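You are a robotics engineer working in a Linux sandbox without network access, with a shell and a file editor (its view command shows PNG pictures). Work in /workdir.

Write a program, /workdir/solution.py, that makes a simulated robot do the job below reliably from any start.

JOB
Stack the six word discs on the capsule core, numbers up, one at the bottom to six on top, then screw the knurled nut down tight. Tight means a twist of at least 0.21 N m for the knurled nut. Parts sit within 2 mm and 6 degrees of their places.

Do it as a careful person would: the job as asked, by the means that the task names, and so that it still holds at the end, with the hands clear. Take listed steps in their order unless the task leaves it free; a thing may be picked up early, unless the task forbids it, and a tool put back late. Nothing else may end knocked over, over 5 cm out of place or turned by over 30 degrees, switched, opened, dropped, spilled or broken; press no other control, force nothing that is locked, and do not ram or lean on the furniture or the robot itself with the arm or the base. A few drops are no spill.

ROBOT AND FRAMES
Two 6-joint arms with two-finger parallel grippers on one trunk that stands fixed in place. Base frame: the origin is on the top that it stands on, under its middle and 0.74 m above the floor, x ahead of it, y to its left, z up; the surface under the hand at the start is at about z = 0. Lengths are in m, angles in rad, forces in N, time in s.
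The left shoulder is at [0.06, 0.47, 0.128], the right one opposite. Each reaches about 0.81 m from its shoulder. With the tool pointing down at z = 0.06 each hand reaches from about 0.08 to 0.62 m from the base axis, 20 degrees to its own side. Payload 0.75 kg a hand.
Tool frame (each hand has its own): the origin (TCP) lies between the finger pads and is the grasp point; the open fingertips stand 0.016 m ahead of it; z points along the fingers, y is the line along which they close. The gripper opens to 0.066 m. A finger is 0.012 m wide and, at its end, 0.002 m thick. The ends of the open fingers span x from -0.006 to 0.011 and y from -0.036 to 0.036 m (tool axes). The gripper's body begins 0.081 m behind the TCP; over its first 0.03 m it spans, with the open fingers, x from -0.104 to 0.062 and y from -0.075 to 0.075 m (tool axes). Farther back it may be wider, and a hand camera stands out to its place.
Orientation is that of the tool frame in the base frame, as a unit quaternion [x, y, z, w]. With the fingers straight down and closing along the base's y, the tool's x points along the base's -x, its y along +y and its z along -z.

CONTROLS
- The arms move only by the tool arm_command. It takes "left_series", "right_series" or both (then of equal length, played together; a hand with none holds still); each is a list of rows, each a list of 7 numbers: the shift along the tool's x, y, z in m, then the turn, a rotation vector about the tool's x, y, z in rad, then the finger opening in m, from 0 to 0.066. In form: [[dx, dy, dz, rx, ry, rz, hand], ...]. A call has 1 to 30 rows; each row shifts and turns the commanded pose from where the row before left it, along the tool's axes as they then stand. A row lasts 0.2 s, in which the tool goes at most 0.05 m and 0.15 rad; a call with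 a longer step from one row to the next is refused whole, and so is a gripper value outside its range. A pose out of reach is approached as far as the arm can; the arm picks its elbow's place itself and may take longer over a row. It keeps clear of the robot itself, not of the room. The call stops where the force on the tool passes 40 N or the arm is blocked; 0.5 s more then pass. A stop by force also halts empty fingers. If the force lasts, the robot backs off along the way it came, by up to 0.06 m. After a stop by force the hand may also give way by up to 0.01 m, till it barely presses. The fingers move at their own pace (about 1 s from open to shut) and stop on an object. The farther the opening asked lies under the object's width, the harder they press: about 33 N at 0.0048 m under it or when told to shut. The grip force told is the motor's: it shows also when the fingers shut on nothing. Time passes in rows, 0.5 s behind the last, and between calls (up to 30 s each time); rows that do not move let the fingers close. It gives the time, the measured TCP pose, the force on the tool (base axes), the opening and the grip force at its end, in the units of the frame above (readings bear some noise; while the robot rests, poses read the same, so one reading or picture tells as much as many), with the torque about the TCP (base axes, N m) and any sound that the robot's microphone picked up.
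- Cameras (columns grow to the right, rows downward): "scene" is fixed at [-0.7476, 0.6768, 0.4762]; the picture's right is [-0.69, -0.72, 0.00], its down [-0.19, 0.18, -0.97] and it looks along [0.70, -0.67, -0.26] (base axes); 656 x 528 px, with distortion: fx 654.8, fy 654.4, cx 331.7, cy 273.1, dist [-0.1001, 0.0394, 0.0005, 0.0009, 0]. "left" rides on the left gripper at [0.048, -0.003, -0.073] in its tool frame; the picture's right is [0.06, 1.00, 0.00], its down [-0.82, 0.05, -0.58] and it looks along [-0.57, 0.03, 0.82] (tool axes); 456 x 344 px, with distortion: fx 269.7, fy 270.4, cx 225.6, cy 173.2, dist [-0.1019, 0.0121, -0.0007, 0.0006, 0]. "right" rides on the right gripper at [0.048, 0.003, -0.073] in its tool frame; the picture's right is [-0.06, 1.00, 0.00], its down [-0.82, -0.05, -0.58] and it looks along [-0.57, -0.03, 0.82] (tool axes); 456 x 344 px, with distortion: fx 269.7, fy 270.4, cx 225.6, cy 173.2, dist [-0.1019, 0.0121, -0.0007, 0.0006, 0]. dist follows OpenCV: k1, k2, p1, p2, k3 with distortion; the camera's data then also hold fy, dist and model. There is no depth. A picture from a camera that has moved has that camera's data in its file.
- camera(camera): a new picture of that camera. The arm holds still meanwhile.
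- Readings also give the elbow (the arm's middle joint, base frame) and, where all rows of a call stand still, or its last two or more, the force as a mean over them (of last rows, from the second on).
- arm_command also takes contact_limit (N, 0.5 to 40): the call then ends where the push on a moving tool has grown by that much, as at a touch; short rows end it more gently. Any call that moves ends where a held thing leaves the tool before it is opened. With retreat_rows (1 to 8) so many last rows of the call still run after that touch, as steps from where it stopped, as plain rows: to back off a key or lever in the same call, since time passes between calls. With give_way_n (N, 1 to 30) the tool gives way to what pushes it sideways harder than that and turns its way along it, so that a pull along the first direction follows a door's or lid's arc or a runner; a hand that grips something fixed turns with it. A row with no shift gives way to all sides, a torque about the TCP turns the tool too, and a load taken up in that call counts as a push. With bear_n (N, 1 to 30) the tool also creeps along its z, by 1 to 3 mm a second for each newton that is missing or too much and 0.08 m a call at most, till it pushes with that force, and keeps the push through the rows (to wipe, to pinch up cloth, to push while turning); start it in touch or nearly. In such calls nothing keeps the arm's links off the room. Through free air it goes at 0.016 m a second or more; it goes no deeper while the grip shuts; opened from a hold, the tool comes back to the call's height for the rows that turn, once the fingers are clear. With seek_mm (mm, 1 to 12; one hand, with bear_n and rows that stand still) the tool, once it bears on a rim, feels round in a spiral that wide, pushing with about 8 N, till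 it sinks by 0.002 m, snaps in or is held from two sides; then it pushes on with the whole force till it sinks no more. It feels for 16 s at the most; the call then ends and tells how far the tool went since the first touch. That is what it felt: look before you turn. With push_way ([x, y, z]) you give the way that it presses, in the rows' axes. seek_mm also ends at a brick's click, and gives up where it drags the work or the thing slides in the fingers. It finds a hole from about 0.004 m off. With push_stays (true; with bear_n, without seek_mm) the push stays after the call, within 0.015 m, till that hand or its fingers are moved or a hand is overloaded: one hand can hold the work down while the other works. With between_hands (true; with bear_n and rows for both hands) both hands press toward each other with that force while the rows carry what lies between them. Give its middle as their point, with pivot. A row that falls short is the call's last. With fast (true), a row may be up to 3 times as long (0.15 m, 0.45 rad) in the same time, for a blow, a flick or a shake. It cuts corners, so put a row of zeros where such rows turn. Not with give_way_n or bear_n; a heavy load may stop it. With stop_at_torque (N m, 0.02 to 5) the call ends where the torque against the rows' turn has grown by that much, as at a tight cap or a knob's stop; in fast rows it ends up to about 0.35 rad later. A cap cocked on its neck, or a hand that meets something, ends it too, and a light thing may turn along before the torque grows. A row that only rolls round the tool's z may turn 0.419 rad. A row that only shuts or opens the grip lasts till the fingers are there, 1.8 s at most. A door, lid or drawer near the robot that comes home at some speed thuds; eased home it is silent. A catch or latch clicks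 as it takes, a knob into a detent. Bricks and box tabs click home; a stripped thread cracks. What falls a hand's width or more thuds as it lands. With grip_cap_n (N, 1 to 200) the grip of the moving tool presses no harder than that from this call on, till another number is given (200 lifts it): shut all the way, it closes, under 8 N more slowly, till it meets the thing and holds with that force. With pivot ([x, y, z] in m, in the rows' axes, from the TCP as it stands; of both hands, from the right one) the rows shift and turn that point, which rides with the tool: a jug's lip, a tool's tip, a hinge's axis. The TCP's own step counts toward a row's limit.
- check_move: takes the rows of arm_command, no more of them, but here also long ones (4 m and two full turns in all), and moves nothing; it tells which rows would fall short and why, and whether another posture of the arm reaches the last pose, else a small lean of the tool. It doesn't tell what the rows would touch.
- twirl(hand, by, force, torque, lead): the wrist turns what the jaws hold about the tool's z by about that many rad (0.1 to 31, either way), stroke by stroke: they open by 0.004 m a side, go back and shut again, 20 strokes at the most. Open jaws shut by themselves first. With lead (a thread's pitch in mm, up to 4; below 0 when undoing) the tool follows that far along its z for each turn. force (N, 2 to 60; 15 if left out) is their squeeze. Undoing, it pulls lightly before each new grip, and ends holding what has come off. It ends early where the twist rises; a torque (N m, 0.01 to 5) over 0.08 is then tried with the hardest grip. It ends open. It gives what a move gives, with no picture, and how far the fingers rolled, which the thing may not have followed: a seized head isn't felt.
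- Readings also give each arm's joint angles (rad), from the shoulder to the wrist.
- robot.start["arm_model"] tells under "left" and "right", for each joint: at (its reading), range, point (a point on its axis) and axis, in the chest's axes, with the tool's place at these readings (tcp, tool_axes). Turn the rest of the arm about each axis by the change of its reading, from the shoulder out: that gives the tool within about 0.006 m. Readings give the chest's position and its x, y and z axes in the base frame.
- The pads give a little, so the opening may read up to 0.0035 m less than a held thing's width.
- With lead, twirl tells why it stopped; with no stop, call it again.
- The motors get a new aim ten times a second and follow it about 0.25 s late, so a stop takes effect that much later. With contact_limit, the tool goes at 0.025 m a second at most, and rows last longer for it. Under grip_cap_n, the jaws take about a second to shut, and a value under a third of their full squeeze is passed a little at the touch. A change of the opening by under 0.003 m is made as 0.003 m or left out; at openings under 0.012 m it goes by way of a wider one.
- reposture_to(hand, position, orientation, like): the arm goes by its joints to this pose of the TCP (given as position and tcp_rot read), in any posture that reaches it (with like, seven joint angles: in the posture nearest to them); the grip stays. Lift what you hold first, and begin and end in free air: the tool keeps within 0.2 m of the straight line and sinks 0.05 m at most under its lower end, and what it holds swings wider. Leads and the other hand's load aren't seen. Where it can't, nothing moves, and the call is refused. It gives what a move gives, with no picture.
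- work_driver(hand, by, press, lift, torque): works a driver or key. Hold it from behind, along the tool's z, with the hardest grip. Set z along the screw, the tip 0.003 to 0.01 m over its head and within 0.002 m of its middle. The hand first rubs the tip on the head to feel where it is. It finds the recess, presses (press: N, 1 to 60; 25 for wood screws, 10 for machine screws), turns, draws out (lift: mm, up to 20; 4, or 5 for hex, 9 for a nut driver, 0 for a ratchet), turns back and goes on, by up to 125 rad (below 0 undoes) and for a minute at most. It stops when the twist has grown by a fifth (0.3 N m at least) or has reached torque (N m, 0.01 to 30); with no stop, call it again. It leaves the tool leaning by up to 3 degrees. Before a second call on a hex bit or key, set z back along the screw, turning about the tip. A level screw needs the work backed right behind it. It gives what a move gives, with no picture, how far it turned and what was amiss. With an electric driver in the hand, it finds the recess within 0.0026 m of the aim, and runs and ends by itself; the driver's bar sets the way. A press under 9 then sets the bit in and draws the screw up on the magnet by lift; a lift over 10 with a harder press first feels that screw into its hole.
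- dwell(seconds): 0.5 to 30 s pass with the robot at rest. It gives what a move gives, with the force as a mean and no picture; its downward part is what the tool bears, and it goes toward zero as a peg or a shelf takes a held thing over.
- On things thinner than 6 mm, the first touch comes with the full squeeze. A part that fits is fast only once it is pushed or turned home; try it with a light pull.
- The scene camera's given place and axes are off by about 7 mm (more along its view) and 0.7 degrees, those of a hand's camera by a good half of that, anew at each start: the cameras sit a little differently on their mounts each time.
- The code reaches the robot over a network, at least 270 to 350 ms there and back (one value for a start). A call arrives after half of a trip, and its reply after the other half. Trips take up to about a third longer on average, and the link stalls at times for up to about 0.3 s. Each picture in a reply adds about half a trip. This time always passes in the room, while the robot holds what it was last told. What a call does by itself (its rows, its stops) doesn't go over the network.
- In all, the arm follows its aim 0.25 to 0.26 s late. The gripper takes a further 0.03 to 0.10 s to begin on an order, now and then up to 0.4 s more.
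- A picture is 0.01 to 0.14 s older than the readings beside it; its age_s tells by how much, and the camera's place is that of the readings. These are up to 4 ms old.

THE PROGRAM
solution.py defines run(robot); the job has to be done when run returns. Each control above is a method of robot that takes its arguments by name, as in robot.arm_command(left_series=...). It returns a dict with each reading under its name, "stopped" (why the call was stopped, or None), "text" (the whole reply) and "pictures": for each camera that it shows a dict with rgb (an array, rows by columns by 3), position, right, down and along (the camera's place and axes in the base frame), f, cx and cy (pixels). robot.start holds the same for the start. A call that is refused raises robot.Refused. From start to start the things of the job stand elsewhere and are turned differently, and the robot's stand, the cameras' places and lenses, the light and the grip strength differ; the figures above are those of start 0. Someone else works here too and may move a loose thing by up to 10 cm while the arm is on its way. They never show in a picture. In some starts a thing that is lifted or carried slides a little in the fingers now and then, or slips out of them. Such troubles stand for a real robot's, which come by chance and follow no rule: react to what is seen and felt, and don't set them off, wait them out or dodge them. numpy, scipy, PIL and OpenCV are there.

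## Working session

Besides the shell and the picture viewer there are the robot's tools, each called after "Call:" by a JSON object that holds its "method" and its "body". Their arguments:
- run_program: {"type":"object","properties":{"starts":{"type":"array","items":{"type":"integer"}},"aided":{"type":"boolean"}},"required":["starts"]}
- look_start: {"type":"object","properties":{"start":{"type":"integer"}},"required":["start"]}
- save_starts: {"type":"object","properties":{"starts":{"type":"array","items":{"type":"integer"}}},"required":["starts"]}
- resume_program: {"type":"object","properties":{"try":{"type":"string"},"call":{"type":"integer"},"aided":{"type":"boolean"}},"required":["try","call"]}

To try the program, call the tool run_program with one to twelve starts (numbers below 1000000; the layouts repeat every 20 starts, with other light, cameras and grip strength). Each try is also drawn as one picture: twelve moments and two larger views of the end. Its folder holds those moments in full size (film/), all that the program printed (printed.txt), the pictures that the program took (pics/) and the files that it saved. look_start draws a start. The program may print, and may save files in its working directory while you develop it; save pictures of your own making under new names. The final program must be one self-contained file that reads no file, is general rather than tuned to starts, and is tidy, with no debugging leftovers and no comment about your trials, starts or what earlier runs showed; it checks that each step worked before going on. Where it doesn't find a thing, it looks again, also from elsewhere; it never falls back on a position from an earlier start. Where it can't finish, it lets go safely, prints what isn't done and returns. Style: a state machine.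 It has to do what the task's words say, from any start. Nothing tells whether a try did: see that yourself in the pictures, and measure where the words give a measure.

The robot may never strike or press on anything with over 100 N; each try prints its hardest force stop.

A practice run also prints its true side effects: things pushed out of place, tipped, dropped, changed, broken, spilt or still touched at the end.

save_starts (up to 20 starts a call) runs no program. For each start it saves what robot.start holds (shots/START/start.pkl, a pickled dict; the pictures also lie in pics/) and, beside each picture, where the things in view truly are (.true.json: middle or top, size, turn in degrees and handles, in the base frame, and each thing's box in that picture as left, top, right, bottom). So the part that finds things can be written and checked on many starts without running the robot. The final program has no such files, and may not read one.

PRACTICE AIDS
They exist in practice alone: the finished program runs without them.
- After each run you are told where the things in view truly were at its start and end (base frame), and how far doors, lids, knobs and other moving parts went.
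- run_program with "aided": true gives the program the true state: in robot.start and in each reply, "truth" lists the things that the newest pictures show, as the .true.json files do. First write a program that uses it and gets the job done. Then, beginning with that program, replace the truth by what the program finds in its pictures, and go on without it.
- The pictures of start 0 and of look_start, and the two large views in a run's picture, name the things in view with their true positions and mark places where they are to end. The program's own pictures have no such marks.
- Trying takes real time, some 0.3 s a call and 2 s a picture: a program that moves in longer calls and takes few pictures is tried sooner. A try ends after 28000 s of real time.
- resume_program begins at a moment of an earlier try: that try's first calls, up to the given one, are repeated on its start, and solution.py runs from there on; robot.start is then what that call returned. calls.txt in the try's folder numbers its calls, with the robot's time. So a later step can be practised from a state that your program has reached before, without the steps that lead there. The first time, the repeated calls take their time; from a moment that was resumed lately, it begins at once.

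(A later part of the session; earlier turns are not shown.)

```bash
cd /workdir; wc -l src/*; cat src/10_head.py
```

```text
  162 src/10_head.py
  388 src/20_vision.py
  246 src/30_arm.py
  481 src/40_job.py
 1277 total
"""Stack the six word discs on the capsule core, then screw the knurled nut down tight.

The hand cameras find every part by fitting its outline. Each grasp and each placement is
measured against the fingers in the same picture, so errors of the arm's readings drop out.
Lengths are in metres and angles in radians.
"""
from dataclasses import dataclass
from enum import Enum, auto

import cv2
import numpy as np
from scipy.spatial.transform import Rotation

UP = np.array([0.0, 0.0, 1.0])

# The parts. Discs go by their numbers, one to six; the leaflet gives the colour of each.
NUT = 7
DISC_HUES = {1: 42.0, 2: 275.0, 3: 213.0, 4: 130.0, 5: 345.0}
GREY_DISC = 6
DISC_RADIUS, DISC_THICKNESS, HOLE_RADIUS = 0.015, 0.003, 0.0042
NUT_RADIUS, NUT_HEIGHT = 0.014, 0.014
NUT_FLAT_RADIUS, KNURL_RADIUS, NUT_BEVEL = 0.0126, 0.0138, 0.0011
POST_HEIGHT = 0.017
CORE_SEAT, CORE_TIP, SHAFT_RADIUS = 0.021, 0.048, 0.004
HOLE_CATCH = 0.0009

# The gripper: widest opening, fingertips ahead of the TCP, and the outline of a fingertip
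# as (x, y beyond the pad's face, z) in the tool frame.
WIDE_OPEN = 0.066
FINGERTIP = 0.016
FINGER_OUTLINE = np.array([[0.0099, 0.0053, 0.008], [0.0088, 0.0001, 0.016],
                           [-0.0016, 0.0001, 0.016], [-0.0038, 0.0001, 0.0038]])

# The arms: a row's longest step, the longest span from shoulder to wrist that is used, the joints'
# dead bands (the shoulder's for each metre of reach) and the least turn worth asking of each.
MOST_ROWS, ROW_SHIFT, ROW_TURN, ROW_ROLL = 30, 0.048, 0.12, 0.4
LONGEST_STRETCH = 0.597
DEAD_BANDS = np.array([0.0062, 0.056, 0.013, 0.010, 0.009, 0.008])
LEAST_TURNS = np.array([0.001, 0.002, 0.003, 0.005, 0.005, 0.01])
TOUCH_FORCE, BEARING_FORCE = 6.0, 7.0

# Pictures: the least detail of a printed face, the least support for the fit of a disc and of the
# nut, and the part of the table that is searched (x from, x to, y from, y to).
LEAST_PRINT, LEAST_SUPPORT, CLEAR_SUPPORT = 0.08, 0.55, 0.75
WORK_AREA = (-0.04, 0.47, -0.46, 0.46)

# The job: where the left hand waits (the right one opposite), the height of the TCP in transit,
# the span from shoulder to wrist that leaves room for corrections, and the tries for each part.
PARKING = np.array([0.24, 0.38, 0.22])
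TRANSIT_HEIGHT = 0.09
EASY_STRETCH, MOST_LEAN = 0.585, 0.5
MOST_TRIES, MOST_TOUCHES = 10, 8

# Grasps: the opening before one, and the middle of the part's top face in the tool frame.
PICK_OPENING = 0.048
DISC_HOLD, NUT_HOLD = np.array([0.0025, 0.0, 0.0095]), np.array([0.0015, 0.0, 0.005])

# Screwing: the nut's top when just set on and when seated, the TCP's height meanwhile, the wrist's
# swing to either side, the squeezes (N), and the twists (N m) that tell of seating, that are asked
# for, that the wrist's friction adds to a reading, and that are never passed.
NUT_STARTED, NUT_SEATED, SCREWING_HEIGHT = 0.0606, 0.0536, 0.0605
WRIST_SWING, MOST_STROKES = 2.7, 16
LIGHT_SQUEEZE, FULL_SQUEEZE = 15, 200
SEATING_TWIST, TIGHT_TWIST, WRIST_FRICTION, MOST_TWIST = 0.08, 0.21, 0.05, 0.42


# ---------------------------------------------------------------- geometry

def turn(vector):
    return cv2.Rodrigues(np.asarray(vector, float))[0]


def turn_vector(matrix):
    return Rotation.from_matrix(matrix).as_rotvec()


def proper(matrix):
    """The rotation nearest to a matrix of rounded readings."""
    return Rotation.from_matrix(matrix).as_matrix()


def unit(vectors):
    return vectors / np.maximum(np.linalg.norm(vectors, axis=-1, keepdims=True), 1e-12)


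def swing_onto(direction, goal):
    """The least rotation that takes one unit vector onto another."""
    axis = np.cross(direction, goal)
    return turn(unit(axis) * np.arctan2(np.linalg.norm(axis), direction @ goal))


def flat_distance(a, b):
    return float(np.hypot(a[0] - b[0], a[1] - b[1]))


def wrap(angle):
    return (angle + np.pi) % (2 * np.pi) - np.pi


def slant(axes):
    """The angle between a part's own z axis and the vertical."""
    return float(np.arccos(np.clip(axes[2, 2], -1, 1)))


def ring(radius, z=0.0, sides=48, y=0.0):
    angles = np.arange(sides) * 2 * np.pi / sides
    return np.c_[radius * np.cos(angles), y + radius * np.sin(angles), np.full(sides, z)]


def prism(radius, bottom, top, sides=48, y=0.0):
    return np.vstack([ring(radius, bottom, sides, y), ring(radius, top, sides, y)])


def box(xs, ys, zs):
    return np.array([[x, y, z] for x in xs for y in ys for z in zs])


@dataclass
class Pose:
    position: np.ndarray
    axes: np.ndarray

    def place(self, points):
        return self.position + points @ self.axes.T

    def local(self, points):
        return (points - self.position) @ self.axes

    def carry(self, other):
        return Pose(self.place(other.position), self.axes @ other.axes)

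    def relative(self, other):
        return Pose(self.local(other.position), self.axes.T @ other.axes)


def upright(position, yaw=0.0):
    return Pose(np.asarray(position, float), turn(UP * yaw))


# The holder of the core, about the core's axis on the table: plate, flange, hex collar; bolts.
HOLDER_SOLIDS = [box((-0.012, 0.012), (-0.044, 0.044), (0.0, 0.003)), prism(0.026, 0.0, 0.008),
                 prism(0.02656, 0.008, 0.0182, 6)]
BOLT_PLACE = 0.0342
HOLDER_BOLTS = [ring(0.0045, 0.006, 24, y) for y in (-BOLT_PLACE, BOLT_PLACE)]


def part_height(part):
    return NUT_HEIGHT if part == NUT else DISC_THICKNESS


def part_radius(part):
    return NUT_RADIUS if part == NUT else DISC_RADIUS


def part_solid(part):
    """A disc or the nut, about the middle of its top face."""
    return prism(part_radius(part), -part_height(part), 0.0)


def part_name(part):
    return "the knurled nut" if part == NUT else f"disc {part}"
```

```bash
cd /workdir; cat src/30_arm.py
```

```text
# ---------------------------------------------------------------- the arms

class Trouble(Exception):
    """A step did not work; the message tells what was seen or felt."""


class Chain:
    """The kinematics of one arm, by its six driven joints."""

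    def __init__(self, model, chest):
        self.driven = [k for k, axis in enumerate(model["axis"]) if any(axis)]
        self.tool = Pose(np.array(model["tcp"]) + chest, proper(np.array(model["tool_axes"]).T))
        self.signs = np.r_[np.ones(5), np.sign(model["axis"][-1] @ self.tool.axes[:, 2])]
        self.rest = self.angles(model["at"])
        self.points = np.array(model["point"])[self.driven] + chest
        self.axes = unit(np.array(model["axis"])[self.driven]) * self.signs[:, None]
        self.lowest, self.highest = np.sort(np.array(model["range"])[self.driven].T * self.signs, axis=0)
        self.shoulder = self.points[1]
        self.wrist = self.tool.local(self.points[4])

    def angles(self, readings):
        """The driven joints' angles; the last one counts about the tool's z."""
        return np.array(readings)[self.driven] * self.signs

    def room(self, angles):
        """How far the joint nearest to its limit is from it."""
        return float(np.minimum(angles - self.lowest, self.highest - angles).min())

    def forward(self, angles):
        """The tool's pose, and how it moves and turns with each joint."""
        link, axes, points = Pose(np.zeros(3), np.eye(3)), [], []
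        for axis, point, angle in zip(self.axes, self.points, angles - self.rest):
            axes.append(link.axes @ axis)
            points.append(link.place(point))
            swing = turn(axis * angle)
            link = link.carry(Pose(point - swing @ point, swing))
        pose = link.carry(self.tool)
        return pose, np.hstack([np.cross(axes, pose.position - np.array(points)), axes]).T

    def inverse(self, pose, angles):
        for _ in range(40):
            now, slopes = self.forward(angles)
            miss = np.r_[pose.position - now.position, turn_vector(pose.axes @ now.axes.T)]
            step = np.linalg.solve(slopes.T @ slopes + 1e-7 * np.eye(6), slopes.T @ miss)
            angles = angles + step * min(1, 0.25 / max(np.abs(step).max(), 1e-9))
            if np.abs(step).max() < 1e-6:
                break
        return angles

    def stretch(self, pose):
        return float(np.linalg.norm(pose.place(self.wrist) - self.shoulder))

    def within_reach(self, pose):
        """This pose, drawn toward the shoulder as far as the arm needs."""
        span = pose.place(self.wrist) - self.shoulder
        flat = np.hypot(span[0], span[1])
        room = np.sqrt(max(LONGEST_STRETCH ** 2 - span[2] ** 2, 0.0))
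        return Pose(pose.position - span * [1, 1, 0] * max(0.0, 1 - room / flat), pose.axes)


def between(start, goal, pace, least=0):
    """Poses on the straight way from start to goal, at most a row's step apart."""
    shift, swing = goal.position - start.position, turn_vector(goal.axes @ start.axes.T)
    count = int(np.ceil(max(np.linalg.norm(shift) / pace, np.linalg.norm(swing) / ROW_TURN, least) - 1e-6))
    return [Pose(start.position + shift * share, turn(swing * share) @ start.axes)
            for share in np.linspace(0, 1, count + 1)[1:]]


class Aim:
    """Where over the core's tip, as one camera measures it, a disc's hole takes the tip.

    The pictures are off by a fraction of a millimetre. Each entry and each touch on the tip
    tells something of that error.
    """

    def __init__(self):
        steps = np.arange(-15, 16) * 0.0002
        self.places = np.stack(np.meshgrid(steps, steps), axis=-1)
        self.belief = np.exp(-0.5 * (np.linalg.norm(self.places, axis=2) / 0.0006) ** 2)

    def learn(self, offset, entered):
        chance = 0.03 + 0.75 * np.exp(-(np.linalg.norm(self.places - offset[:2], axis=2) / HOLE_CATCH) ** 4)
        self.belief = cv2.GaussianBlur(self.belief * chance, (0, 0), 1.5) if entered else self.belief * (1 - chance)

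    def best(self):
        return np.r_[self.places.reshape(-1, 2)[cv2.GaussianBlur(self.belief, (0, 0), 2).argmax()], 0.0]


class Arm:
    """One arm with its gripper and camera.

    The hand truly leans a few degrees from its readings. Its pose is given with that lean taken
    out, as far as the pictures have told it.
    """

    def __init__(self, robot, side):
        self.robot, self.side = robot, side
        self.outward = 1 if side == "left" else -1
        self.chain = Chain(robot.start["arm_model"][side], np.array(robot.start["chest position"]))
        self.opening, self.tilt, self.mounts = WIDE_OPEN, np.eye(3), []
        self.aim = Aim()
        self.read(robot.start)
        self.forget_command()
        self.mount = self.pose.relative(camera_pose(robot.camera(camera=side)["pictures"][side]))

    @property
    def pose(self):
        return Pose(self.reading.position, self.tilt @ self.reading.axes)

    def read(self, reply):
        self.reading = Pose(np.array(reply[f"{self.side}_position"]),
                            Rotation.from_quat(reply[f"{self.side}_tcp_rot"]).as_matrix())
        self.angles = self.chain.inverse(self.reading, self.chain.angles(reply[f"{self.side}_joint angles"]))
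        self.gap = reply[f"{self.side}_finger_gap"]
        self.force = np.array(reply[f"{self.side}_contact_force"])
        self.moment = np.array(reply[f"{self.side}_moment"])

    def forget_command(self):
        self.command, self.pushing = self.angles, np.full(6, 0.5)

    def look(self):
        data = self.robot.camera(camera=self.side)["pictures"][self.side]
        if self.opening == WIDE_OPEN and len(self.mounts) < 3:
            self.calibrate(Picture(data, self.pose.carry(self.mount), self.pose, self.gap))
        return Picture(data, self.pose.carry(self.mount), self.pose, self.gap)

    def calibrate(self, picture):
        """Learn the camera's place on the hand from a picture of the open fingers."""
        fit = fit_fingers(picture)
        if fit.support > 0.9:
            middle = FINGER_OUTLINE.mean(axis=0) * [1, 0, 1]
            self.mounts.append(self.mount.position + middle - picture.tool.local(fit.pose.place(middle)))
            self.mount = Pose(np.median(self.mounts, axis=0), self.mount.axes)

    def level(self, seen):
        """Learn the hand's lean from a thing that stands upright; gives that thing's pose anew."""
        local = self.pose.relative(seen)
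        self.tilt = swing_onto(seen.axes[:, 2], UP) @ self.tilt
        return self.pose.carry(local)

    def stance(self, lean=0.0):
        """Fingers down and closing along x, leaning away from the shoulder by this much."""
        return turn(UP * -self.outward * np.pi / 2) @ turn([0, -lean, 0]) @ np.diag([-1.0, 1.0, -1.0])

    def dead_bands(self, pose):
        bands = DEAD_BANDS.copy()
        bands[1] *= flat_distance(pose.position, self.chain.shoulder)
        return bands

    def send(self, commands, rest=0, **options):
        """Play joint commands as rows; gives the reason of a stop, or None."""
        aim, rows = self.chain.forward(self.command)[0], []
        for command in commands:
            for pose in between(aim, self.chain.forward(command)[0], ROW_SHIFT, 1):
                step = aim.relative(pose)
                rows.append([*step.position.tolist(), *turn_vector(step.axes).tolist(), self.opening])
                aim = pose
            self.pushing = np.clip(self.pushing + (command - self.command) / self.dead_bands(aim), 0, 1)
            self.command = command
        rows += [[0.0] * 6 + [self.opening]] * rest
        return self.play(rows, **options)

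    def play(self, rows, **options):
        for first in range(0, len(rows), MOST_ROWS):
            reply = self.robot.arm_command(**{f"{self.side}_series": rows[first:first + MOST_ROWS]}, **options)
            self.read(reply)
            if reply["stopped"] or "out of reach" in reply["text"]:
                self.forget_command()
                if not reply["stopped"]:
                    raise Trouble(f"a pose is out of the {self.side} arm's reach")
                return reply["stopped"]
        return None

    def glide(self, goals, pace, **options):
        """Go along straight lines through these poses; gives the reason of a stop, or None.

        A joint only moves once its command has crossed a dead band of friction, so the command
        is led ahead on the side toward which the joint is to move. At each corner the arm is
        given time to arrive.
        """
        angles, pushing, start, commands = self.angles, self.pushing, self.reading, []
        lead = self.command - angles + (1 - pushing) * self.dead_bands(start)
        for goal in goals:
            goal = Pose(goal.position, self.tilt.T @ goal.axes)
            for pose in between(start, goal, pace):
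                wanted = self.chain.inverse(self.chain.within_reach(pose), angles)
                if self.chain.room(wanted) < min(0.02, self.chain.room(self.angles) - 0.01):
                    raise Trouble(f"the {self.side} arm cannot take a pose on its way")
                moving = np.abs(wanted - angles) > LEAST_TURNS
                pushing = np.where(moving, wanted > angles, pushing)
                offset = lead - (1 - pushing) * self.dead_bands(pose)
                if not commands:
                    commands.append(angles + offset)
                angles = np.where(moving, wanted, angles)
                commands.append(angles + offset)
            commands += commands[-1:] * 2 * bool(between(start, goal, pace))
            start = goal
        return self.send(commands[:-1], **options)

    def go(self, *goals, pace=0.025):
        stop = self.glide(goals, pace)
        if stop:
            raise Trouble(stop)

    def travel(self, goal):
        """Go to a pose, by a way that leads over all that lies on the table."""
        first, last = (Pose(np.r_[pose.position[:2], max(pose.position[2], TRANSIT_HEIGHT)], pose.axes)
                       for pose in (self.pose, goal))
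        unwound = Pose(first.position, first.axes @ turn(UP * (np.clip(self.angles[5], -1.5, 1.5) - self.angles[5])))
        self.go(first, unwound, last, goal)

    def park(self):
        self.travel(Pose(PARKING * [1, self.outward, 1], self.stance()))

    def nudge(self, shift, rows=1):
        """Shift the command a little."""
        aim = self.chain.forward(self.command)[0]
        stop = self.send([self.chain.inverse(self.chain.within_reach(Pose(aim.position + shift * share, aim.axes)), self.command)
                          for share in np.arange(1, rows + 1) / rows])
        if stop:
            raise Trouble(stop)

    def settle(self, position, across, along):
        """Correct by the readings until the TCP is this near to a place, across and in height."""
        for _ in range(8):
            miss = position - self.pose.position
            off = np.array([np.hypot(miss[0], miss[1]) / across] * 2 + [abs(miss[2]) / along])
            if off.max() < 1:
                return True
            if self.force[2] > BEARING_FORCE and miss[2] < -along:
                break
            self.nudge(np.clip(miss, -0.004, 0.004) * (off > 0.5))
        return False

    def roll(self, angle, step=ROW_ROLL, rest=0, **options):
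        """Turn the wrist alone; gives the reason of a stop, or None."""
        count = max(1, int(np.ceil(abs(angle) / step)))
        self.command = self.command + np.eye(6)[5] * angle
        rows = [[0.0] * 5 + [angle / count, self.opening]] * count + [[0.0] * 6 + [self.opening]] * rest
        return self.play(rows, **options)

    def grip(self, opening, **options):
        self.opening = opening
        self.send([], rest=1, **options)
```

```bash
cd /workdir; sed -n 1,420p src/40_job.py
```

```text
# ---------------------------------------------------------------- the job

class State(Enum):
    PREPARE = auto()
    FIND_CORE = auto()
    FIND_PART = auto()
    PICK = auto()
    CARRY = auto()
    ALIGN = auto()
    THREAD_DISC = auto()
    SEAT_NUT = auto()
    RUN_DOWN = auto()
    TIGHTEN = auto()
    INSPECT = auto()
    SET_DOWN = auto()
    RECOVER = auto()
    FINISH = auto()
    END = auto()


class Job:
    """The state machine. Each state does its step, checks it and gives the next state."""

    def __init__(self, robot):
        self.robot = robot
        self.arms, self.arm, self.lean = [], None, 0.0
        self.holder, self.viewed = None, None     # the holder's pose; the arm and lean that measured it
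        self.sightings, self.hints = [], []       # parts seen so far; places worth a look
        self.part, self.tries = 1, 0              # the part that is due; failed tries at it
        self.target, self.held = None, None       # its pose where it lies; in the tool frame
        self.touches, self.places = 0, []         # its touches on the tip; where parts were taken
        self.strokes, self.twists = 0, []         # strokes at the nut; twists that it has taken
        self.done = False

    def run(self):
        steps = {State.PREPARE: self.prepare, State.FIND_CORE: self.find_core, State.FIND_PART: self.find_part,
                 State.PICK: self.pick, State.CARRY: self.carry, State.ALIGN: self.align, State.THREAD_DISC: self.thread_disc,
                 State.SEAT_NUT: self.seat_nut, State.RUN_DOWN: self.run_down, State.TIGHTEN: self.tighten,
                 State.INSPECT: self.inspect, State.SET_DOWN: self.set_down, State.RECOVER: self.recover,
                 State.FINISH: self.finish}
        state = State.PREPARE
        while state is not State.END:
            try:
                state = steps[state]()
            except (Trouble, self.robot.Refused) as trouble:
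                print(f"{state.name}, {part_name(self.part)}: {trouble}")
                self.tries += 1
                state = State.RECOVER if self.tries < MOST_TRIES else State.FINISH

    # ------------------------------------------------------------ finding things

    def prepare(self):
        """Draw both hands back from the leaflet and to their sides, where they overlook the table."""
        self.arms = self.arms or [Arm(self.robot, side) for side in ("left", "right")]
        for arm in self.arms:
            self.arm = arm
            x, y, z = arm.pose.position
            arm.go(Pose(np.array([min(x, PARKING[0]), y, max(z, PARKING[2])]), arm.pose.axes))
            arm.park()
        return State.FIND_CORE

    def find_core(self):
        pictures = [arm.look() for arm in self.arms]
        fits = [find_holder(picture) for picture in pictures]
        for arm, position in self.sweep():
            if any(fits):
                break
            fits = [find_holder(self.look_from(arm, position))]
        if not any(fits):
            raise Trouble("the core's holder is nowhere to be seen")
        self.holder = max(filter(None, fits), key=lambda fit: fit.support * fit.visible).pose
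        for picture in pictures:
            self.note(picture)
        return State.FIND_PART

    def find_part(self):
        """Look about until two views agree on where the part lies, then choose the arm for it."""
        sweep, followed = self.sweep(), []
        while (sighting := self.confirmed_sighting()) is None:
            hints = self.hints + [seen.pose.position for seen in reversed(self.sightings) if seen.part == self.part]
            hints = [hint for hint in hints if all(flat_distance(hint, other) > 0.03 for other in followed)]
            if hints and len(followed) < 6:
                followed.append(hints[0])
                views = self.views_of(hints[0])
            elif sweep:
                views = [sweep.pop(0)]
            else:
                raise Trouble("it is nowhere to be seen")
            for arm, position in views:
                self.note(self.look_from(arm, position))
        self.target, self.hints = sighting.pose, []
        leans = {arm: self.lean_for(arm) for arm in self.arms}
        self.use(min(self.arms, key=lambda arm: leans[arm] - 0.03 * (arm is self.arm)))
        self.lean = leans[self.arm]
        if self.viewed != (self.arm, self.lean):
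            self.note(self.view_core())
        return State.PICK

    def sweep(self):
        """Viewpoints that together cover the table, as pairs of an arm and a position."""
        return [(arm, np.array([0.22, y * arm.outward, 0.2]))
                for arm in sorted(self.arms, key=lambda arm: arm is not self.arm) for y in (0.03, 0.12, 0.21, 0.3, 0.39)]

    def views_of(self, point):
        """Two viewpoints over a place, short of where the leaflet may stand."""
        arm = self.arm if point[1] * self.arm.outward > -0.03 else self.arms[int(point[1] < 0)]
        return [(arm, np.array([np.clip(point[0], 0.16, 0.26), np.clip(point[1], -0.36, 0.36) + aside, 0.17]))
                for aside in (-0.035, 0.035)]

    def look_from(self, arm, position):
        self.use(arm)
        arm.travel(Pose(position, arm.stance()))
        return arm.look()

    def use(self, arm):
        if arm is not self.arm:
            self.arm.park()
            self.arm = arm

    def behind_core(self, picture):
        """The pixels taken by the fingers, by the core and what is on it, and by the holder's bolts."""
        solids = [prism(0.018, 0.012, CORE_TIP)] + [ring(0.008, 0.006, 12, y) for y in (-BOLT_PLACE, BOLT_PLACE)]
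        return picture.fingers | picture.mask([self.holder.place(solid) for solid in solids], 2)

    def note(self, picture):
        found = [seen for seen in find_parts(picture, self.behind_core(picture))
                 if flat_distance(seen.pose.position, self.holder.position) > 0.02]
        self.sightings += found
        return found

    def confirmed_sighting(self):
        """The latest sighting of the part that a view from elsewhere bears out, or None."""
        sightings = [seen for seen in self.sightings if seen.part == self.part]
        for seen in reversed(sightings):
            if any(np.linalg.norm(other.eye - seen.eye) > 0.05
                   and np.linalg.norm(other.pose.position - seen.pose.position) < 0.025 for other in sightings):
                return seen
        return None

    def forget(self, place):
        self.sightings = [seen for seen in self.sightings
                          if seen.part != self.part or flat_distance(seen.pose.position, place) > 0.04]
        self.hints.append(place)

    def lean_for(self, arm):
        """The least lean of the tool with which this arm reaches both the part and the core."""
        places = (self.target.position + UP * 0.03, self.holder.position * [1, 1, 0] + UP * 0.075)
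        for lean in np.arange(0, MOST_LEAN, 0.04):
            if all(arm.chain.stretch(Pose(place, arm.stance(lean))) < EASY_STRETCH for place in places):
                return float(lean)
        return MOST_LEAN

    def view_core(self):
        """Look at the core from above and measure its holder afresh; gives the picture."""
        arm = self.arm
        for aside, height in ((0.03, 0.11), (0.0, 0.14), (0.07, 0.16)):
            arm.travel(Pose(self.holder.position * [1, 1, 0] + [0, aside * arm.outward, height], arm.stance(self.lean)))
            picture = arm.look()
            fit = find_holder(picture)
            if fit:
                self.holder, self.viewed = arm.level(fit.pose), (arm, self.lean)
                picture.camera, picture.tool = arm.pose.carry(arm.mount), arm.pose
                return picture
        raise Trouble("the core's holder does not show from above")

    def track_holder(self, picture, cover, search):
        """Refit the holder, of which the stack and this solid hide some."""
        stack = self.holder.place(prism(DISC_RADIUS, CORE_SEAT, self.stack_top()))
        fit = fit_holder(picture, self.holder, [cover, stack], 0.0005, search)
        if fit.support < 0.6:
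            raise Trouble("the core's holder does not show clearly")
        self.holder = Pose(fit.pose.position, self.holder.axes)

    def stack_top(self):
        """The height on which the part that is due will rest."""
        return CORE_SEAT + DISC_THICKNESS * (self.part - 1)

    # ------------------------------------------------------------ fetching a part

    def pick(self):
        arm, hold = self.arm, NUT_HOLD if self.part == NUT else DISC_HOLD
        stance, arm.opening = arm.stance(self.lean), PICK_OPENING

        def grasp(height=0.0):
            return Pose(self.target.position + UP * height - stance @ hold, stance)

        arm.travel(grasp(0.07 - self.target.position[2]))
        self.recognise(arm.look())
        arm.go(grasp(0.035), grasp(FINGERTIP - hold[2] + 0.006), pace=0.012)
        self.track_target(arm.look(), 0.008)
        arm.go(grasp(), pace=0.006)
        arm.settle(grasp().position, 0.0012, 0.0015)
        self.track_target(arm.look(), 0.004)
        arm.settle(grasp().position, 0.0012, 0.0015)
        arm.grip(0.0, grip_cap_n=FULL_SQUEEZE)
        self.forget(self.target.position)
        if not self.gripping():
            raise Trouble(f"the fingers shut to {arm.gap * 1000:.0f} mm")
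        self.held = arm.pose.relative(self.target)
        self.places.append(self.target.position)
        self.track_held(arm.look())
        return State.CARRY

    def recognise(self, picture):
        """Make sure from close by that the target is the part that is due, with its number up."""
        expected = self.target.position
        self.forget(expected)
        found = self.note(picture) + [identify(picture, expected, self.behind_core(picture), 0.015)]
        for seen in found:
            if seen and seen.part == self.part and flat_distance(seen.pose.position, expected) < 0.035:
                if self.part != NUT and not seen.printed:
                    raise Trouble("it shows no number")
                self.target = seen.pose
                return
        raise Trouble("it does not show where it was seen before")

    def track_target(self, picture, search):
        fit = fit_part(picture, self.part, self.target, picture.fingers, search, search, 0.05)
        if fit.support < LEAST_SUPPORT:
            raise Trouble("it does not show under the fingers")
        self.target = fit.pose

    def track_held(self, picture):
        """Measure how the part lies in the fingers; gives the solid that it fills."""
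        fit = fit_held(picture, self.part, self.arm.pose.carry(self.held))
        if not self.gripping() or fit.support < LEAST_SUPPORT:
            raise Trouble("it does not show between the fingers")
        self.held = self.arm.pose.relative(fit.pose)
        return fit.pose.place(part_solid(self.part))

    def gripping(self):
        return self.arm.opening == 0 and -0.0045 < self.arm.gap - 2 * part_radius(self.part) < 0.002

    def carrying(self, underside):
        """The tool's pose that holds the part level, with the middle of its underside at this place."""
        stance = self.arm.stance(self.lean)
        axes = swing_onto(stance @ self.held.axes[:, 2], UP) @ stance
        return Pose(underside + UP * part_height(self.part) - axes @ self.held.position, axes)

    def over_tip(self, height):
        return self.carrying(self.holder.place(UP * CORE_TIP) + self.arm.aim.best() + UP * height)

    def off_tip(self):
        """The way from the core's tip to the middle of the held part's underside."""
        return self.arm.pose.carry(self.held).place(-UP * part_height(self.part)) - self.holder.place(UP * CORE_TIP)

    def placeable(self):
        """Whether the hand can hold the part level over the core; for the nut, with the tool upright."""
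        hover = self.over_tip(0.01)
        return (slant(-hover.axes) < (0.06 if self.part == NUT else MOST_LEAN + 0.1)
                and self.arm.chain.stretch(hover) < LONGEST_STRETCH)

    def measure(self, search):
        """Measure the held part and the core's holder in one picture."""
        picture = self.arm.look()
        self.track_holder(picture, self.track_held(picture), search)

    def carry(self):
        if self.placeable():
            self.arm.travel(self.over_tip(0.024))
            self.measure(0.01)
        self.touches = 0
        return State.ALIGN if self.placeable() else State.SET_DOWN

    def align(self):
        """Bring the part level to just above the tip, and correct by sight until it is centred."""
        arm = self.arm
        arm.go(self.over_tip(0.018), self.over_tip(0.01), pace=0.008)
        for _ in range(4):
            self.lower_over_tip(0.005)
            self.measure(0.004)
            miss = (self.off_tip() - arm.aim.best()) * [1, 1, 0]
            if np.linalg.norm(miss) < 0.0007:
                break
            arm.settle(arm.pose.position - miss, 0.0005, 0.002)
        if slant(arm.pose.carry(self.held).axes) > 0.07:
            raise Trouble("it hangs askew in the fingers")
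        return State.SEAT_NUT if self.part == NUT else State.THREAD_DISC

    def lower_over_tip(self, height):
        """Steer the part down to this height over the tip; tells whether it got there untouched."""
        for _ in range(40):
            miss = self.off_tip() - self.arm.aim.best()
            if miss[2] < height:
                return True
            if miss[2] < 0.0025 and self.arm.force[2] > TOUCH_FORCE:
                return False
            entered = miss[2] < -0.0015
            centred = np.hypot(miss[0], miss[1]) < 0.0007 + 0.15 * max(miss[2], 0)
            step = 0.0007 if -0.0015 < miss[2] < 0.002 else 0.0017
            self.arm.nudge(-miss * [1, 1, 0] * (not entered) - UP * step * (entered or centred))
        raise Trouble("the hand does not come to rest over the core")

    def thread_disc(self):
        """Slide the disc down the core and let go as low as the fingertips allow."""
        arm = self.arm
        entered = self.lower_over_tip(-0.004)
        self.measure(0.003)
        miss = self.off_tip()
        entered = entered and np.hypot(miss[0], miss[1]) < 0.0025 and slant(arm.pose.carry(self.held).axes) < 0.2
        arm.aim.learn(miss, entered)
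        if not entered:
            self.touches += 1
            if self.touches >= MOST_TOUCHES or not self.placeable():
                raise Trouble("it catches on the core's tip")
            return State.ALIGN
        arm.nudge(UP * min(0.0, self.stack_top() + 0.006 - CORE_TIP - miss[2]), 3)
        self.release()
        return State.INSPECT

    def release(self):
        self.held = None
        self.arm.grip(WIDE_OPEN)

    def set_down(self):
        """Lay the part on a free piece of the table, to take it anew."""
        self.tries += 1
        self.lay_down()
        return State.FIND_PART if self.tries < MOST_TRIES else State.FINISH

    def lay_down(self):
        arm, core = self.arm, self.holder.position
        taken = [core] + self.places + [seen.pose.position for seen in self.sightings]
        spots = [np.array([x, y, core[2]]) for x in np.arange(0.12, 0.21, 0.02) for y in np.arange(-0.34, 0.35, 0.02)]
        for hand, lean in ((arm, self.lean), (self.arms[int(core[1] < 0)], 0.0)):
            spots = [spot for spot in spots
                     if hand.chain.stretch(Pose(spot + UP * 0.03, hand.stance(lean))) < EASY_STRETCH - 0.01]
        spot = max(spots, key=lambda spot: min(0.08, *(flat_distance(spot, other) for other in taken))
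                   - 0.01 * flat_distance(spot, core))
        arm.travel(self.carrying(spot + UP * 0.02))
        arm.go(self.carrying(spot + UP * 0.004), pace=0.006)
        arm.settle(self.carrying(spot).position, 0.01, 0.001)
        self.release()
        self.hints = [spot]

    # ------------------------------------------------------------ the nut

    def seat_nut(self):
        """Set the nut on the core's tip and start its thread."""
        self.lower_over_tip(-0.003)
        self.measure(0.003)
        miss = self.off_tip()
        if np.hypot(miss[0], miss[1]) > 0.0015 or miss[2] > 0.002:
            self.touches += 1
            if self.touches >= MOST_TOUCHES:
                raise Trouble("it does not sit on the core's tip")
            return State.ALIGN
        self.held, self.strokes = None, 0
        return self.stroke()

    def stroke(self):
        """Turn the nut as far as the wrist goes, pressing on it while the thread starts."""
        self.strokes += 1
        press = {"bear_n": 3} if self.strokes <= 2 else {}
        stop = self.arm.roll(WRIST_SWING - self.arm.angles[5], 0.3, stop_at_torque=SEATING_TWIST,
                             grip_cap_n=LIGHT_SQUEEZE, **press)
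        return State.TIGHTEN if stop else State.RUN_DOWN

    def run_down(self):
        if self.strokes >= MOST_STROKES:
            self.strokes = 0
            raise Trouble("it turns on without seating")
        self.regrip_nut(LIGHT_SQUEEZE)
        return self.stroke()

    def tighten(self):
        """Turn in small steps with the hardest grip, until the fingers begin to slip."""
        arm = self.arm
        self.regrip_nut(FULL_SQUEEZE)
        start, readings, means = arm.pose.position, [], [0.0]
        while len(readings) < 24 and means[-1] < MOST_TWIST and flat_distance(arm.pose.position, start) < 0.0012:
            stop = arm.roll(0.04, rest=2)
            if stop:
                raise Trouble(stop)
            readings.append(arm.moment[2])
            means.append(sum(readings[-3:]) / 3)
            if max(means) > 2 * SEATING_TWIST and np.argmax(means) < len(means) - 4:
                break
        if max(means) < SEATING_TWIST + WRIST_FRICTION:
            return State.RUN_DOWN
        self.twists.append(max(means) - WRIST_FRICTION)
        if len(self.twists) < 2 or (len(self.twists) < 5 and max(self.twists) < TIGHT_TWIST + 0.02):
            return State.TIGHTEN
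        self.release()
        return State.INSPECT

    def regrip_nut(self, squeeze):
        """Open, swing the wrist back, centre the fingers on the nut by sight and shut them."""
        arm, place = self.arm, self.arm.pose.position
        arm.grip(WIDE_OPEN)
        arm.settle(place, 0.005, 0.005)
        stop = arm.roll(-WRIST_SWING - arm.angles[5])
        if stop:
            raise Trouble(stop)
        nut = self.nut_on_core(arm.look())
        if nut is None:
            raise Trouble("it does not show on the core")
        goal = np.r_[(nut.position - arm.pose.axes[:, 0] * 0.001)[:2], self.holder.position[2] + SCREWING_HEIGHT]
        if not (arm.settle(goal, 0.0012, 0.002) or arm.settle(goal, 0.002, 0.003)):
            raise Trouble("the fingers do not come to rest around it")
        arm.grip(0.0, grip_cap_n=squeeze)
        if not self.gripping():
            raise Trouble(f"the fingers shut to {arm.gap * 1000:.0f} mm")

    def nut_on_core(self, picture):
        """The pose of the nut's top if the picture shows it on the core, else None."""
        top = self.holder.place(UP * (NUT_STARTED + NUT_SEATED) / 2)
        fit = fit_part(picture, NUT, upright(top), picture.fingers, 0.007, 0.008)
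        if fit.support < LEAST_SUPPORT or read_face(picture, fit.pose, picture.fingers)[1] > 1.2 * LEAST_PRINT:
            return None
        self.track_holder(picture, fit.pose.place(prism(DISC_RADIUS, -0.02, 0.0)), 0.005)
        return fit.pose

    # ------------------------------------------------------------ checks and troubles

    def inspect(self):
        """See what is on top of the core, and go on from there."""
        picture = self.view_core()
```

```bash
cd /workdir; sed -n 420,490p src/40_job.py; cat dev/trace.py; cat dev/build.py; cat dev/tail.py; cat dev/p9.py
```

```text
        picture = self.view_core()
        if self.part == NUT:
            return self.inspect_nut(picture)
        top = self.holder.place(UP * (self.stack_top() + DISC_THICKNESS))
        fit = fit_part(picture, self.part, upright(top), picture.fingers, 0.004, 0.012, 0.05)
        colour, marks = read_face(picture, fit.pose, picture.fingers)
        if fit.support > LEAST_SUPPORT and marks > LEAST_PRINT and (disc_by_colour(colour) or GREY_DISC) == self.part:
            if fit.pose.position[2] > top[2] + 0.005:
                raise Trouble("it hangs high on the core")
            self.part, self.tries, self.hints = self.part + 1, 0, []
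        else:
            self.note(picture)
        return State.FIND_PART

    def inspect_nut(self, picture):
        nut = self.nut_on_core(picture)
        if nut is None:
            self.twists = []
            self.note(picture)
            return State.FIND_PART
        top = self.holder.local(nut.position)
        if self.twists and np.hypot(top[0], top[1]) < 0.0025 and top[2] < NUT_SEATED + 0.005:
            self.done = max(self.twists) >= TIGHT_TWIST
            return State.FINISH
        self.tries += 1
        if self.tries >= MOST_TRIES:
            return State.FINISH
        place = np.r_[nut.position[:2], self.holder.position[2] + SCREWING_HEIGHT]
        self.arm.go(Pose(place + UP * 0.035, self.arm.stance()), Pose(place, self.arm.stance()), pace=0.01)
        return State.RUN_DOWN

    def recover(self):
        """Keep a part that is still in the fingers; otherwise let go and take stock."""
        if self.holder is None:
            return State.PREPARE
        if self.held is not None and self.gripping():
            return State.CARRY if self.tries % 3 else State.SET_DOWN
        place, lost = self.arm.pose.position, self.held is not None
        self.release()
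        self.hints.insert(0, place)
        return State.INSPECT if lost or flat_distance(place, self.holder.position) < 0.06 else State.FIND_PART

    def finish(self):
        """Let go of everything, draw the hand clear and tell what is left undone."""
        try:
            if self.held is not None and self.gripping():
                self.lay_down()
            if self.arm:
                self.release()
                self.arm.park()
        except (Trouble, self.robot.Refused) as trouble:
            print(f"The hand could not be drawn clear: {trouble}")
        if self.done:
            print(f"Done: six discs are stacked and the nut has taken a twist of about {max(self.twists):.2f} N m.")
        else:
            left = [f"stacking disc {disc}" for disc in range(self.part, NUT)] + ["screwing the knurled nut down tight"]
            print("Not done:", ", ".join(left))
        return State.END


def run(robot):
    Job(robot).run()
import pickle, traceback, time as _time
np.set_printoptions(precision=1, suppress=True, linewidth=220)
LOG=[]; CALLS=[0]; TRUTH={}; VERBOSE=[True]; LAST={}
def mm(v): return np.round(np.asarray(v)*1000,1)
def deg(R): return np.round(np.degrees(turn_vector(R)),1)
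class Spy:
    def __init__(s,robot): s._r=robot; s.start=robot.start; s.Refused=robot.Refused; LOG.append(('start',robot.start)); TRUTH['now']=robot.start.get('truth')
    def __getattr__(s,name):
        f=getattr(s._r,name)
        def call(**k):
            r=f(**k); CALLS[0]+=1; LAST['time']=r.get('time',LAST.get('time'))
            if name=='camera': TRUTH['now']=r.get('truth'); LAST['pic']=r['pictures']
            else: LOG.append((name,k,r,CALLS[0]))
            if r.get('stopped') or name not in('camera','arm_command') or any(w in r['text'] for w in('sound','heard','reach')):
                print('   !![%d] %s:'%(CALLS[0],name),r.get('stopped'),{a:b for a,b in r.items() if not a.startswith(('left_','right_','chest','stopped')) and a not in('text','pictures','truth') and 'joints allow' not in a})
            return r
        return call

_look=Arm.look
def look(self):
    p=_look(self); p.call=CALLS[0]
    LOG.append(('look',self.side,LAST['pic'][self.side],[(q.position,q.axes) for q in(p.camera,p.tool)],p.gap,TRUTH['now'],CALLS[0]))
    return p
Arm.look=look
_glide=Arm.glide
def glide(self,goals,pace,**o):
    s=_glide(self,goals,pace,**o); g=goals[-1]
    if VERBOSE[0]: print('   [%d] %s -> %s err %s %s F %s gap %.1f'%(CALLS[0],self.side[0],mm(g.position),mm(self.pose.position-g.position),deg(self.pose.axes@g.axes.T),self.force,self.gap*1000))
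    return s
Arm.glide=glide
def show(tag,f,frame=None):
    p=f.pose if frame is None else frame.relative(f.pose)
    print('   [%d] %s s%.2f v%.2f %s axis %s'%(CALLS[0],tag,f.support,f.visible,mm(p.position),np.round(np.degrees(p.axes[:2,2]),1)))
def pp(p): return '%s ax %s'%(mm(p.position),np.round(np.degrees(p.axes[:2,2]),1))
def truth():
    return ' | '.join('%s %s y%.0f t%s'%(t['name'].split()[1][:4],(np.array(t['centre'])*1000).round().astype(int),t['yaw'],t['tilt']) for t in TRUTH['now'] or [] if t['name'] in('knurled nut','capsule core') or (t['name']=='word disc' and t['centre'][2]>0.0365))
def hook(cls,name,before=None,after=None):
    f=getattr(cls,name)
    def g(self,*a,**k):
        if before: before(self,*a)
        r=f(self,*a,**k)
        if after: after(self,r,*a)
        return r
    setattr(cls,name,g)
def spyfn(name):
    f=globals()[name]
    def g(*a,**k):
        r=f(*a,**k); LAST[name]=r; LAST[name+' args']=a; return r
    globals()[name]=g
for _n in('fit_part','fit_held','fit_holder','find_holder','read_face','fit_fingers'): spyfn(_n)
def say(s): print('   [%d] %s'%(CALLS[0],s))
def sv(f): return 's%.2f v%.2f'%(f.support,f.visible)
for _s in State:
    if hasattr(Job,_s.name.lower()):
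        hook(Job,_s.name.lower(),before=lambda j,_n=_s.name: (print('== %s part %d [%d] t %s cpu %.0f'%(_n,j.part,CALLS[0],LAST.get('time'),_time.process_time())),LOG.append(('state',_n,j.part,CALLS[0],j.holder and (j.holder.position,j.holder.axes)))))
hook(Arm,'calibrate',after=lambda a,r,p: say('%s mount %s n%d'%(a.side,mm(a.mount.position),len(a.mounts))))
hook(Arm,'settle',after=lambda a,r,p,*_: say('settle %s miss %s F %s'%(r,mm(a.pose.position-p),a.force)))
hook(Arm,'grip',after=lambda a,r,o: say('grip %.0f gap %.1f force %s at %s'%(o*1000,a.gap*1000,[x for x in LOG if x[0]=='arm_command'][-1][2][a.side+'_grasp_force'],mm(a.pose.position))))
hook(Arm,'roll',after=lambda a,r,*_: say('roll q7 %.3f lead %.3f at %s F %s M %s'%(a.angles[5],a.command[5]-a.angles[5],mm(a.pose.position),a.force,np.round(a.moment*100))))
hook(Aim,'learn',after=lambda a,r,o,e: say('LEARN %s %s -> aim %s'%(mm(o),e,mm(a.best()))))
hook(Job,'note',after=lambda j,r,p: say('note '+' '.join('%d%s%s'%(s.part,'' if s.printed or s.part==NUT else '?',mm(s.pose.position).round().astype(int)) for s in r)))
hook(Job,'pick',before=lambda j: say('arm %s lean %.2f target %s'%(j.arm.side,j.lean,mm(j.target.position))))
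hook(Job,'view_core',after=lambda j,r: say('holder %s %s tilt %s'%(sv(LAST['find_holder']),pp(LAST['find_holder'].pose),deg(j.arm.tilt))))
hook(Job,'recognise',after=lambda j,r,p: say('recognised '+pp(j.target)))
hook(Job,'track_target',after=lambda j,r,*a: say('target %s %s tool %s'%(sv(LAST['fit_part']),pp(j.target),pp(j.arm.pose.relative(j.target)))))
hook(Job,'track_held',after=lambda j,r,*a: say('held %s %s'%(sv(LAST['fit_held']),pp(j.held))))
hook(Job,'track_holder',after=lambda j,r,*a: say('holder %s %s'%(sv(LAST['fit_holder']),pp(j.holder))))
hook(Job,'off_tip',after=lambda j,r: say('    e %s F %s'%(mm(r),j.arm.force)))
hook(Job,'nut_on_core',after=lambda j,r,p: say('nut %s marks %.3f in holder %s  %s'%(sv(LAST['fit_part']),LAST['read_face'][1],r and mm(r.position-j.holder.position),truth())))
hook(Job,'inspect',after=lambda j,r: say('inspected %s top %s %s'%(sv(LAST['fit_part']),mm(LAST['fit_part'].pose.position-j.holder.position),LAST['read_face'][1])))
hook(Job,'tighten',after=lambda j,r: say('twists %s'%np.round(np.array(j.twists)*100)))
import sys,glob
# usage: build.py [final | extra dev files...]
parts=sorted(glob.glob('/workdir/src/*.py'))
s=''.join(open(p).read() for p in parts)
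if sys.argv[1:]!=['final']:
    for f in ['dev/trace.py']+sys.argv[1:]+['dev/tail.py']: s+='\n\n'+open('/workdir/'+f).read()
open('/workdir/solution.py','w').write(s)
_run=run
def run(robot):
    try: _run(Spy(robot))
    except Exception: print(traceback.format_exc())
    pickle.dump(LOG,open('log.pkl','wb'))
def state(a,tag):
    r=[x for x in LOG if x[0]=='arm_command'][-1][2]
    print('[%d] %-8s'%(CALLS[0],tag),mm(a.pose.position),'q7 %.3f lead %.3f'%(a.angles[5],a.command[5]-a.angles[5]),'F',a.force,'M',np.round(a.moment*100),'gap %.1f'%(a.gap*1000),r['right_grasp_force'],r['stopped'],'t',r['time'],[k for k in r if 'sound' in k or 'heard' in k])
def truth():
    return ' | '.join('%s %s y%.0f t%s'%(t['name'].split()[1][:4],(np.array(t['centre'])*1000).round().astype(int),t['yaw'],t['tilt']) for t in TRUTH['now'] or [] if t['name'] in('knurled nut','capsule core') or (t['name']=='word disc' and t['centre'][2]>0.0365))

def screw(robot,a,held,holder):
    hold=np.array([0.001,0,0]); turned=0
    def regrip():
        nonlocal holder
        a.grip(0.066); state(a,'  open')
        a.roll(-2.7-a.angles[5]); state(a,'  back')
        top=holder.place(UP*(0.0606-min(turned,35)*0.0002))
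        p=a.look(); f=fit_part(p,NUT,upright(top),p.fingers,0.007,0.005); show('nut',f); show('in tool',f,a.pose); print(truth())
        h=fit_holder(p,holder,[f.pose.place(prism(DISC_RADIUS,-.036,0))],0.005,0.005); show('holder',h); holder=h.pose; show('in holder',f,upright(holder.position))
        goal=np.r_[(f.pose.position-a.pose.axes@hold)[:2],holder.position[2]+0.059]
        a.settle(goal,.0012,.0015); state(a,'  settle')
    for k in range(18):
        q=a.angles[5]
        stop=a.roll(0.4-q,0.3,stop_at_torque=0.08,grip_cap_n=15,**({'bear_n':3} if k<2 else {})); state(a,'turn'); turned+=a.angles[5]-q; print('   turned %.1f'%turned)
        regrip()
        if stop: break
        a.grip(0.0); state(a,'  shut')
    a.grip(0.0,grip_cap_n=200); state(a,'hard')
    for k in range(24):
        a.roll(0.015 if k<16 else .05,rest=2); state(a,'tight')
        if k%4==3: a.look(); print(truth())
    a.grip(0.066); state(a,'open'); a.look(); print(truth())
def run(robot):
    VERBOSE[0]=True
    arms=[Arm(robot,s) for s in('left','right')]; T=robot.start['truth']; a=arms[1]; R=a.stance()
    print([t for t in T if t['name']=='knurled nut'])
    nut=[np.array(t['centre'])+[0,0,.007] for t in T if t['name']=='knurled nut'][0]
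    core=[np.array(t['centre'])*[1,1,0] for t in T if t['name']=='capsule core'][0]
    a.calibrate(a.look()); print(mm(a.mounts))
    a.go(Pose(core+[0,-.03,.11],R)); p=a.look(); f=find_holder(p); show('holder',f); holder=a.level(f.pose)
    k=NUT; hold=np.array([0.0015,0,0.005]); P=upright(nut); a.opening=0.048
    for attempt in range(4):
        a.travel(Pose(P.position+UP*.045-R@hold,R),0.1)
        p=a.look(); f=fit_part(p,k,P,p.fingers,0.015,0.02); show('over',f); P=f.pose
        a.go(Pose(P.position+UP*.012-R@hold,R),pace=.01)
        p=a.look(); f=fit_part(p,k,P,p.fingers,0.006,0.006); show('near',f); P=f.pose
        a.go(Pose(P.position-R@hold,R),pace=.006); a.settle(P.position-R@hold,.0008,.0015)
        p=a.look(); f=fit_part(p,k,P,p.fingers,0.004,0.004); show('at',f); show('tool',f,a.pose); P=f.pose
        a.settle(P.position-R@hold,.0008,.0015)
        a.grip(0.0); print('gap',a.gap, LOG[-1][2]['right_grasp_force'])
        p=a.look(); f=fit_part(p,k,P,p.fingers,0.003,0.003,0.02); show('shut',f,a.pose); held=a.pose.relative(f.pose)
        def goal(height): return Pose(holder.position+[0,0,CORE_TIP+height+NUT_HEIGHT]-R@held.position,R)
        try: a.travel(goal(0.03),0.095); break
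        except Trouble: a.opening=0.048
    for st in range(2):
        p=a.look(); f=fit_part(p,k,a.pose.carry(held),p.fingers,0.003,0.003,0.02); show('held',f,a.pose); held=a.pose.relative(f.pose)
        covers=[f.pose.place(part_solid(k)),holder.place(prism(DISC_RADIUS,CORE_SEAT,CORE_SEAT+.018))]
        h=fit_holder(p,holder,covers,(0.03,0.03,0.05) if st==0 else 0.005,0.01 if st==0 else 0.003); show('holder',h)
        holder=a.level(h.pose) if st==0 else h.pose
        if st==0: a.go(goal(.02),goal(.011),pace=.008)
    tip=holder.place(UP*CORE_TIP); off=a.pose.carry(held).place(-UP*NUT_HEIGHT)-a.pose.position
    for s in range(12):
        e=a.pose.position+off-tip; print('     e',mm(e),a.force,CALLS[0])
        if a.force[2]>5 and e[2]<.003: break
        a.nudge(-e*[1,1,0]*(e[2]>-.001)-UP*.002)
    a.look(); print(truth())
    a.send([],rest=2,bear_n=5,seek_mm=3); state(a,'seek'); print(LOG[-1][2].get('the right tool went since the first touch'),mm(a.pose.position+off-tip))
    a.look(); print(truth())
    screw(robot,a,held,holder)
```

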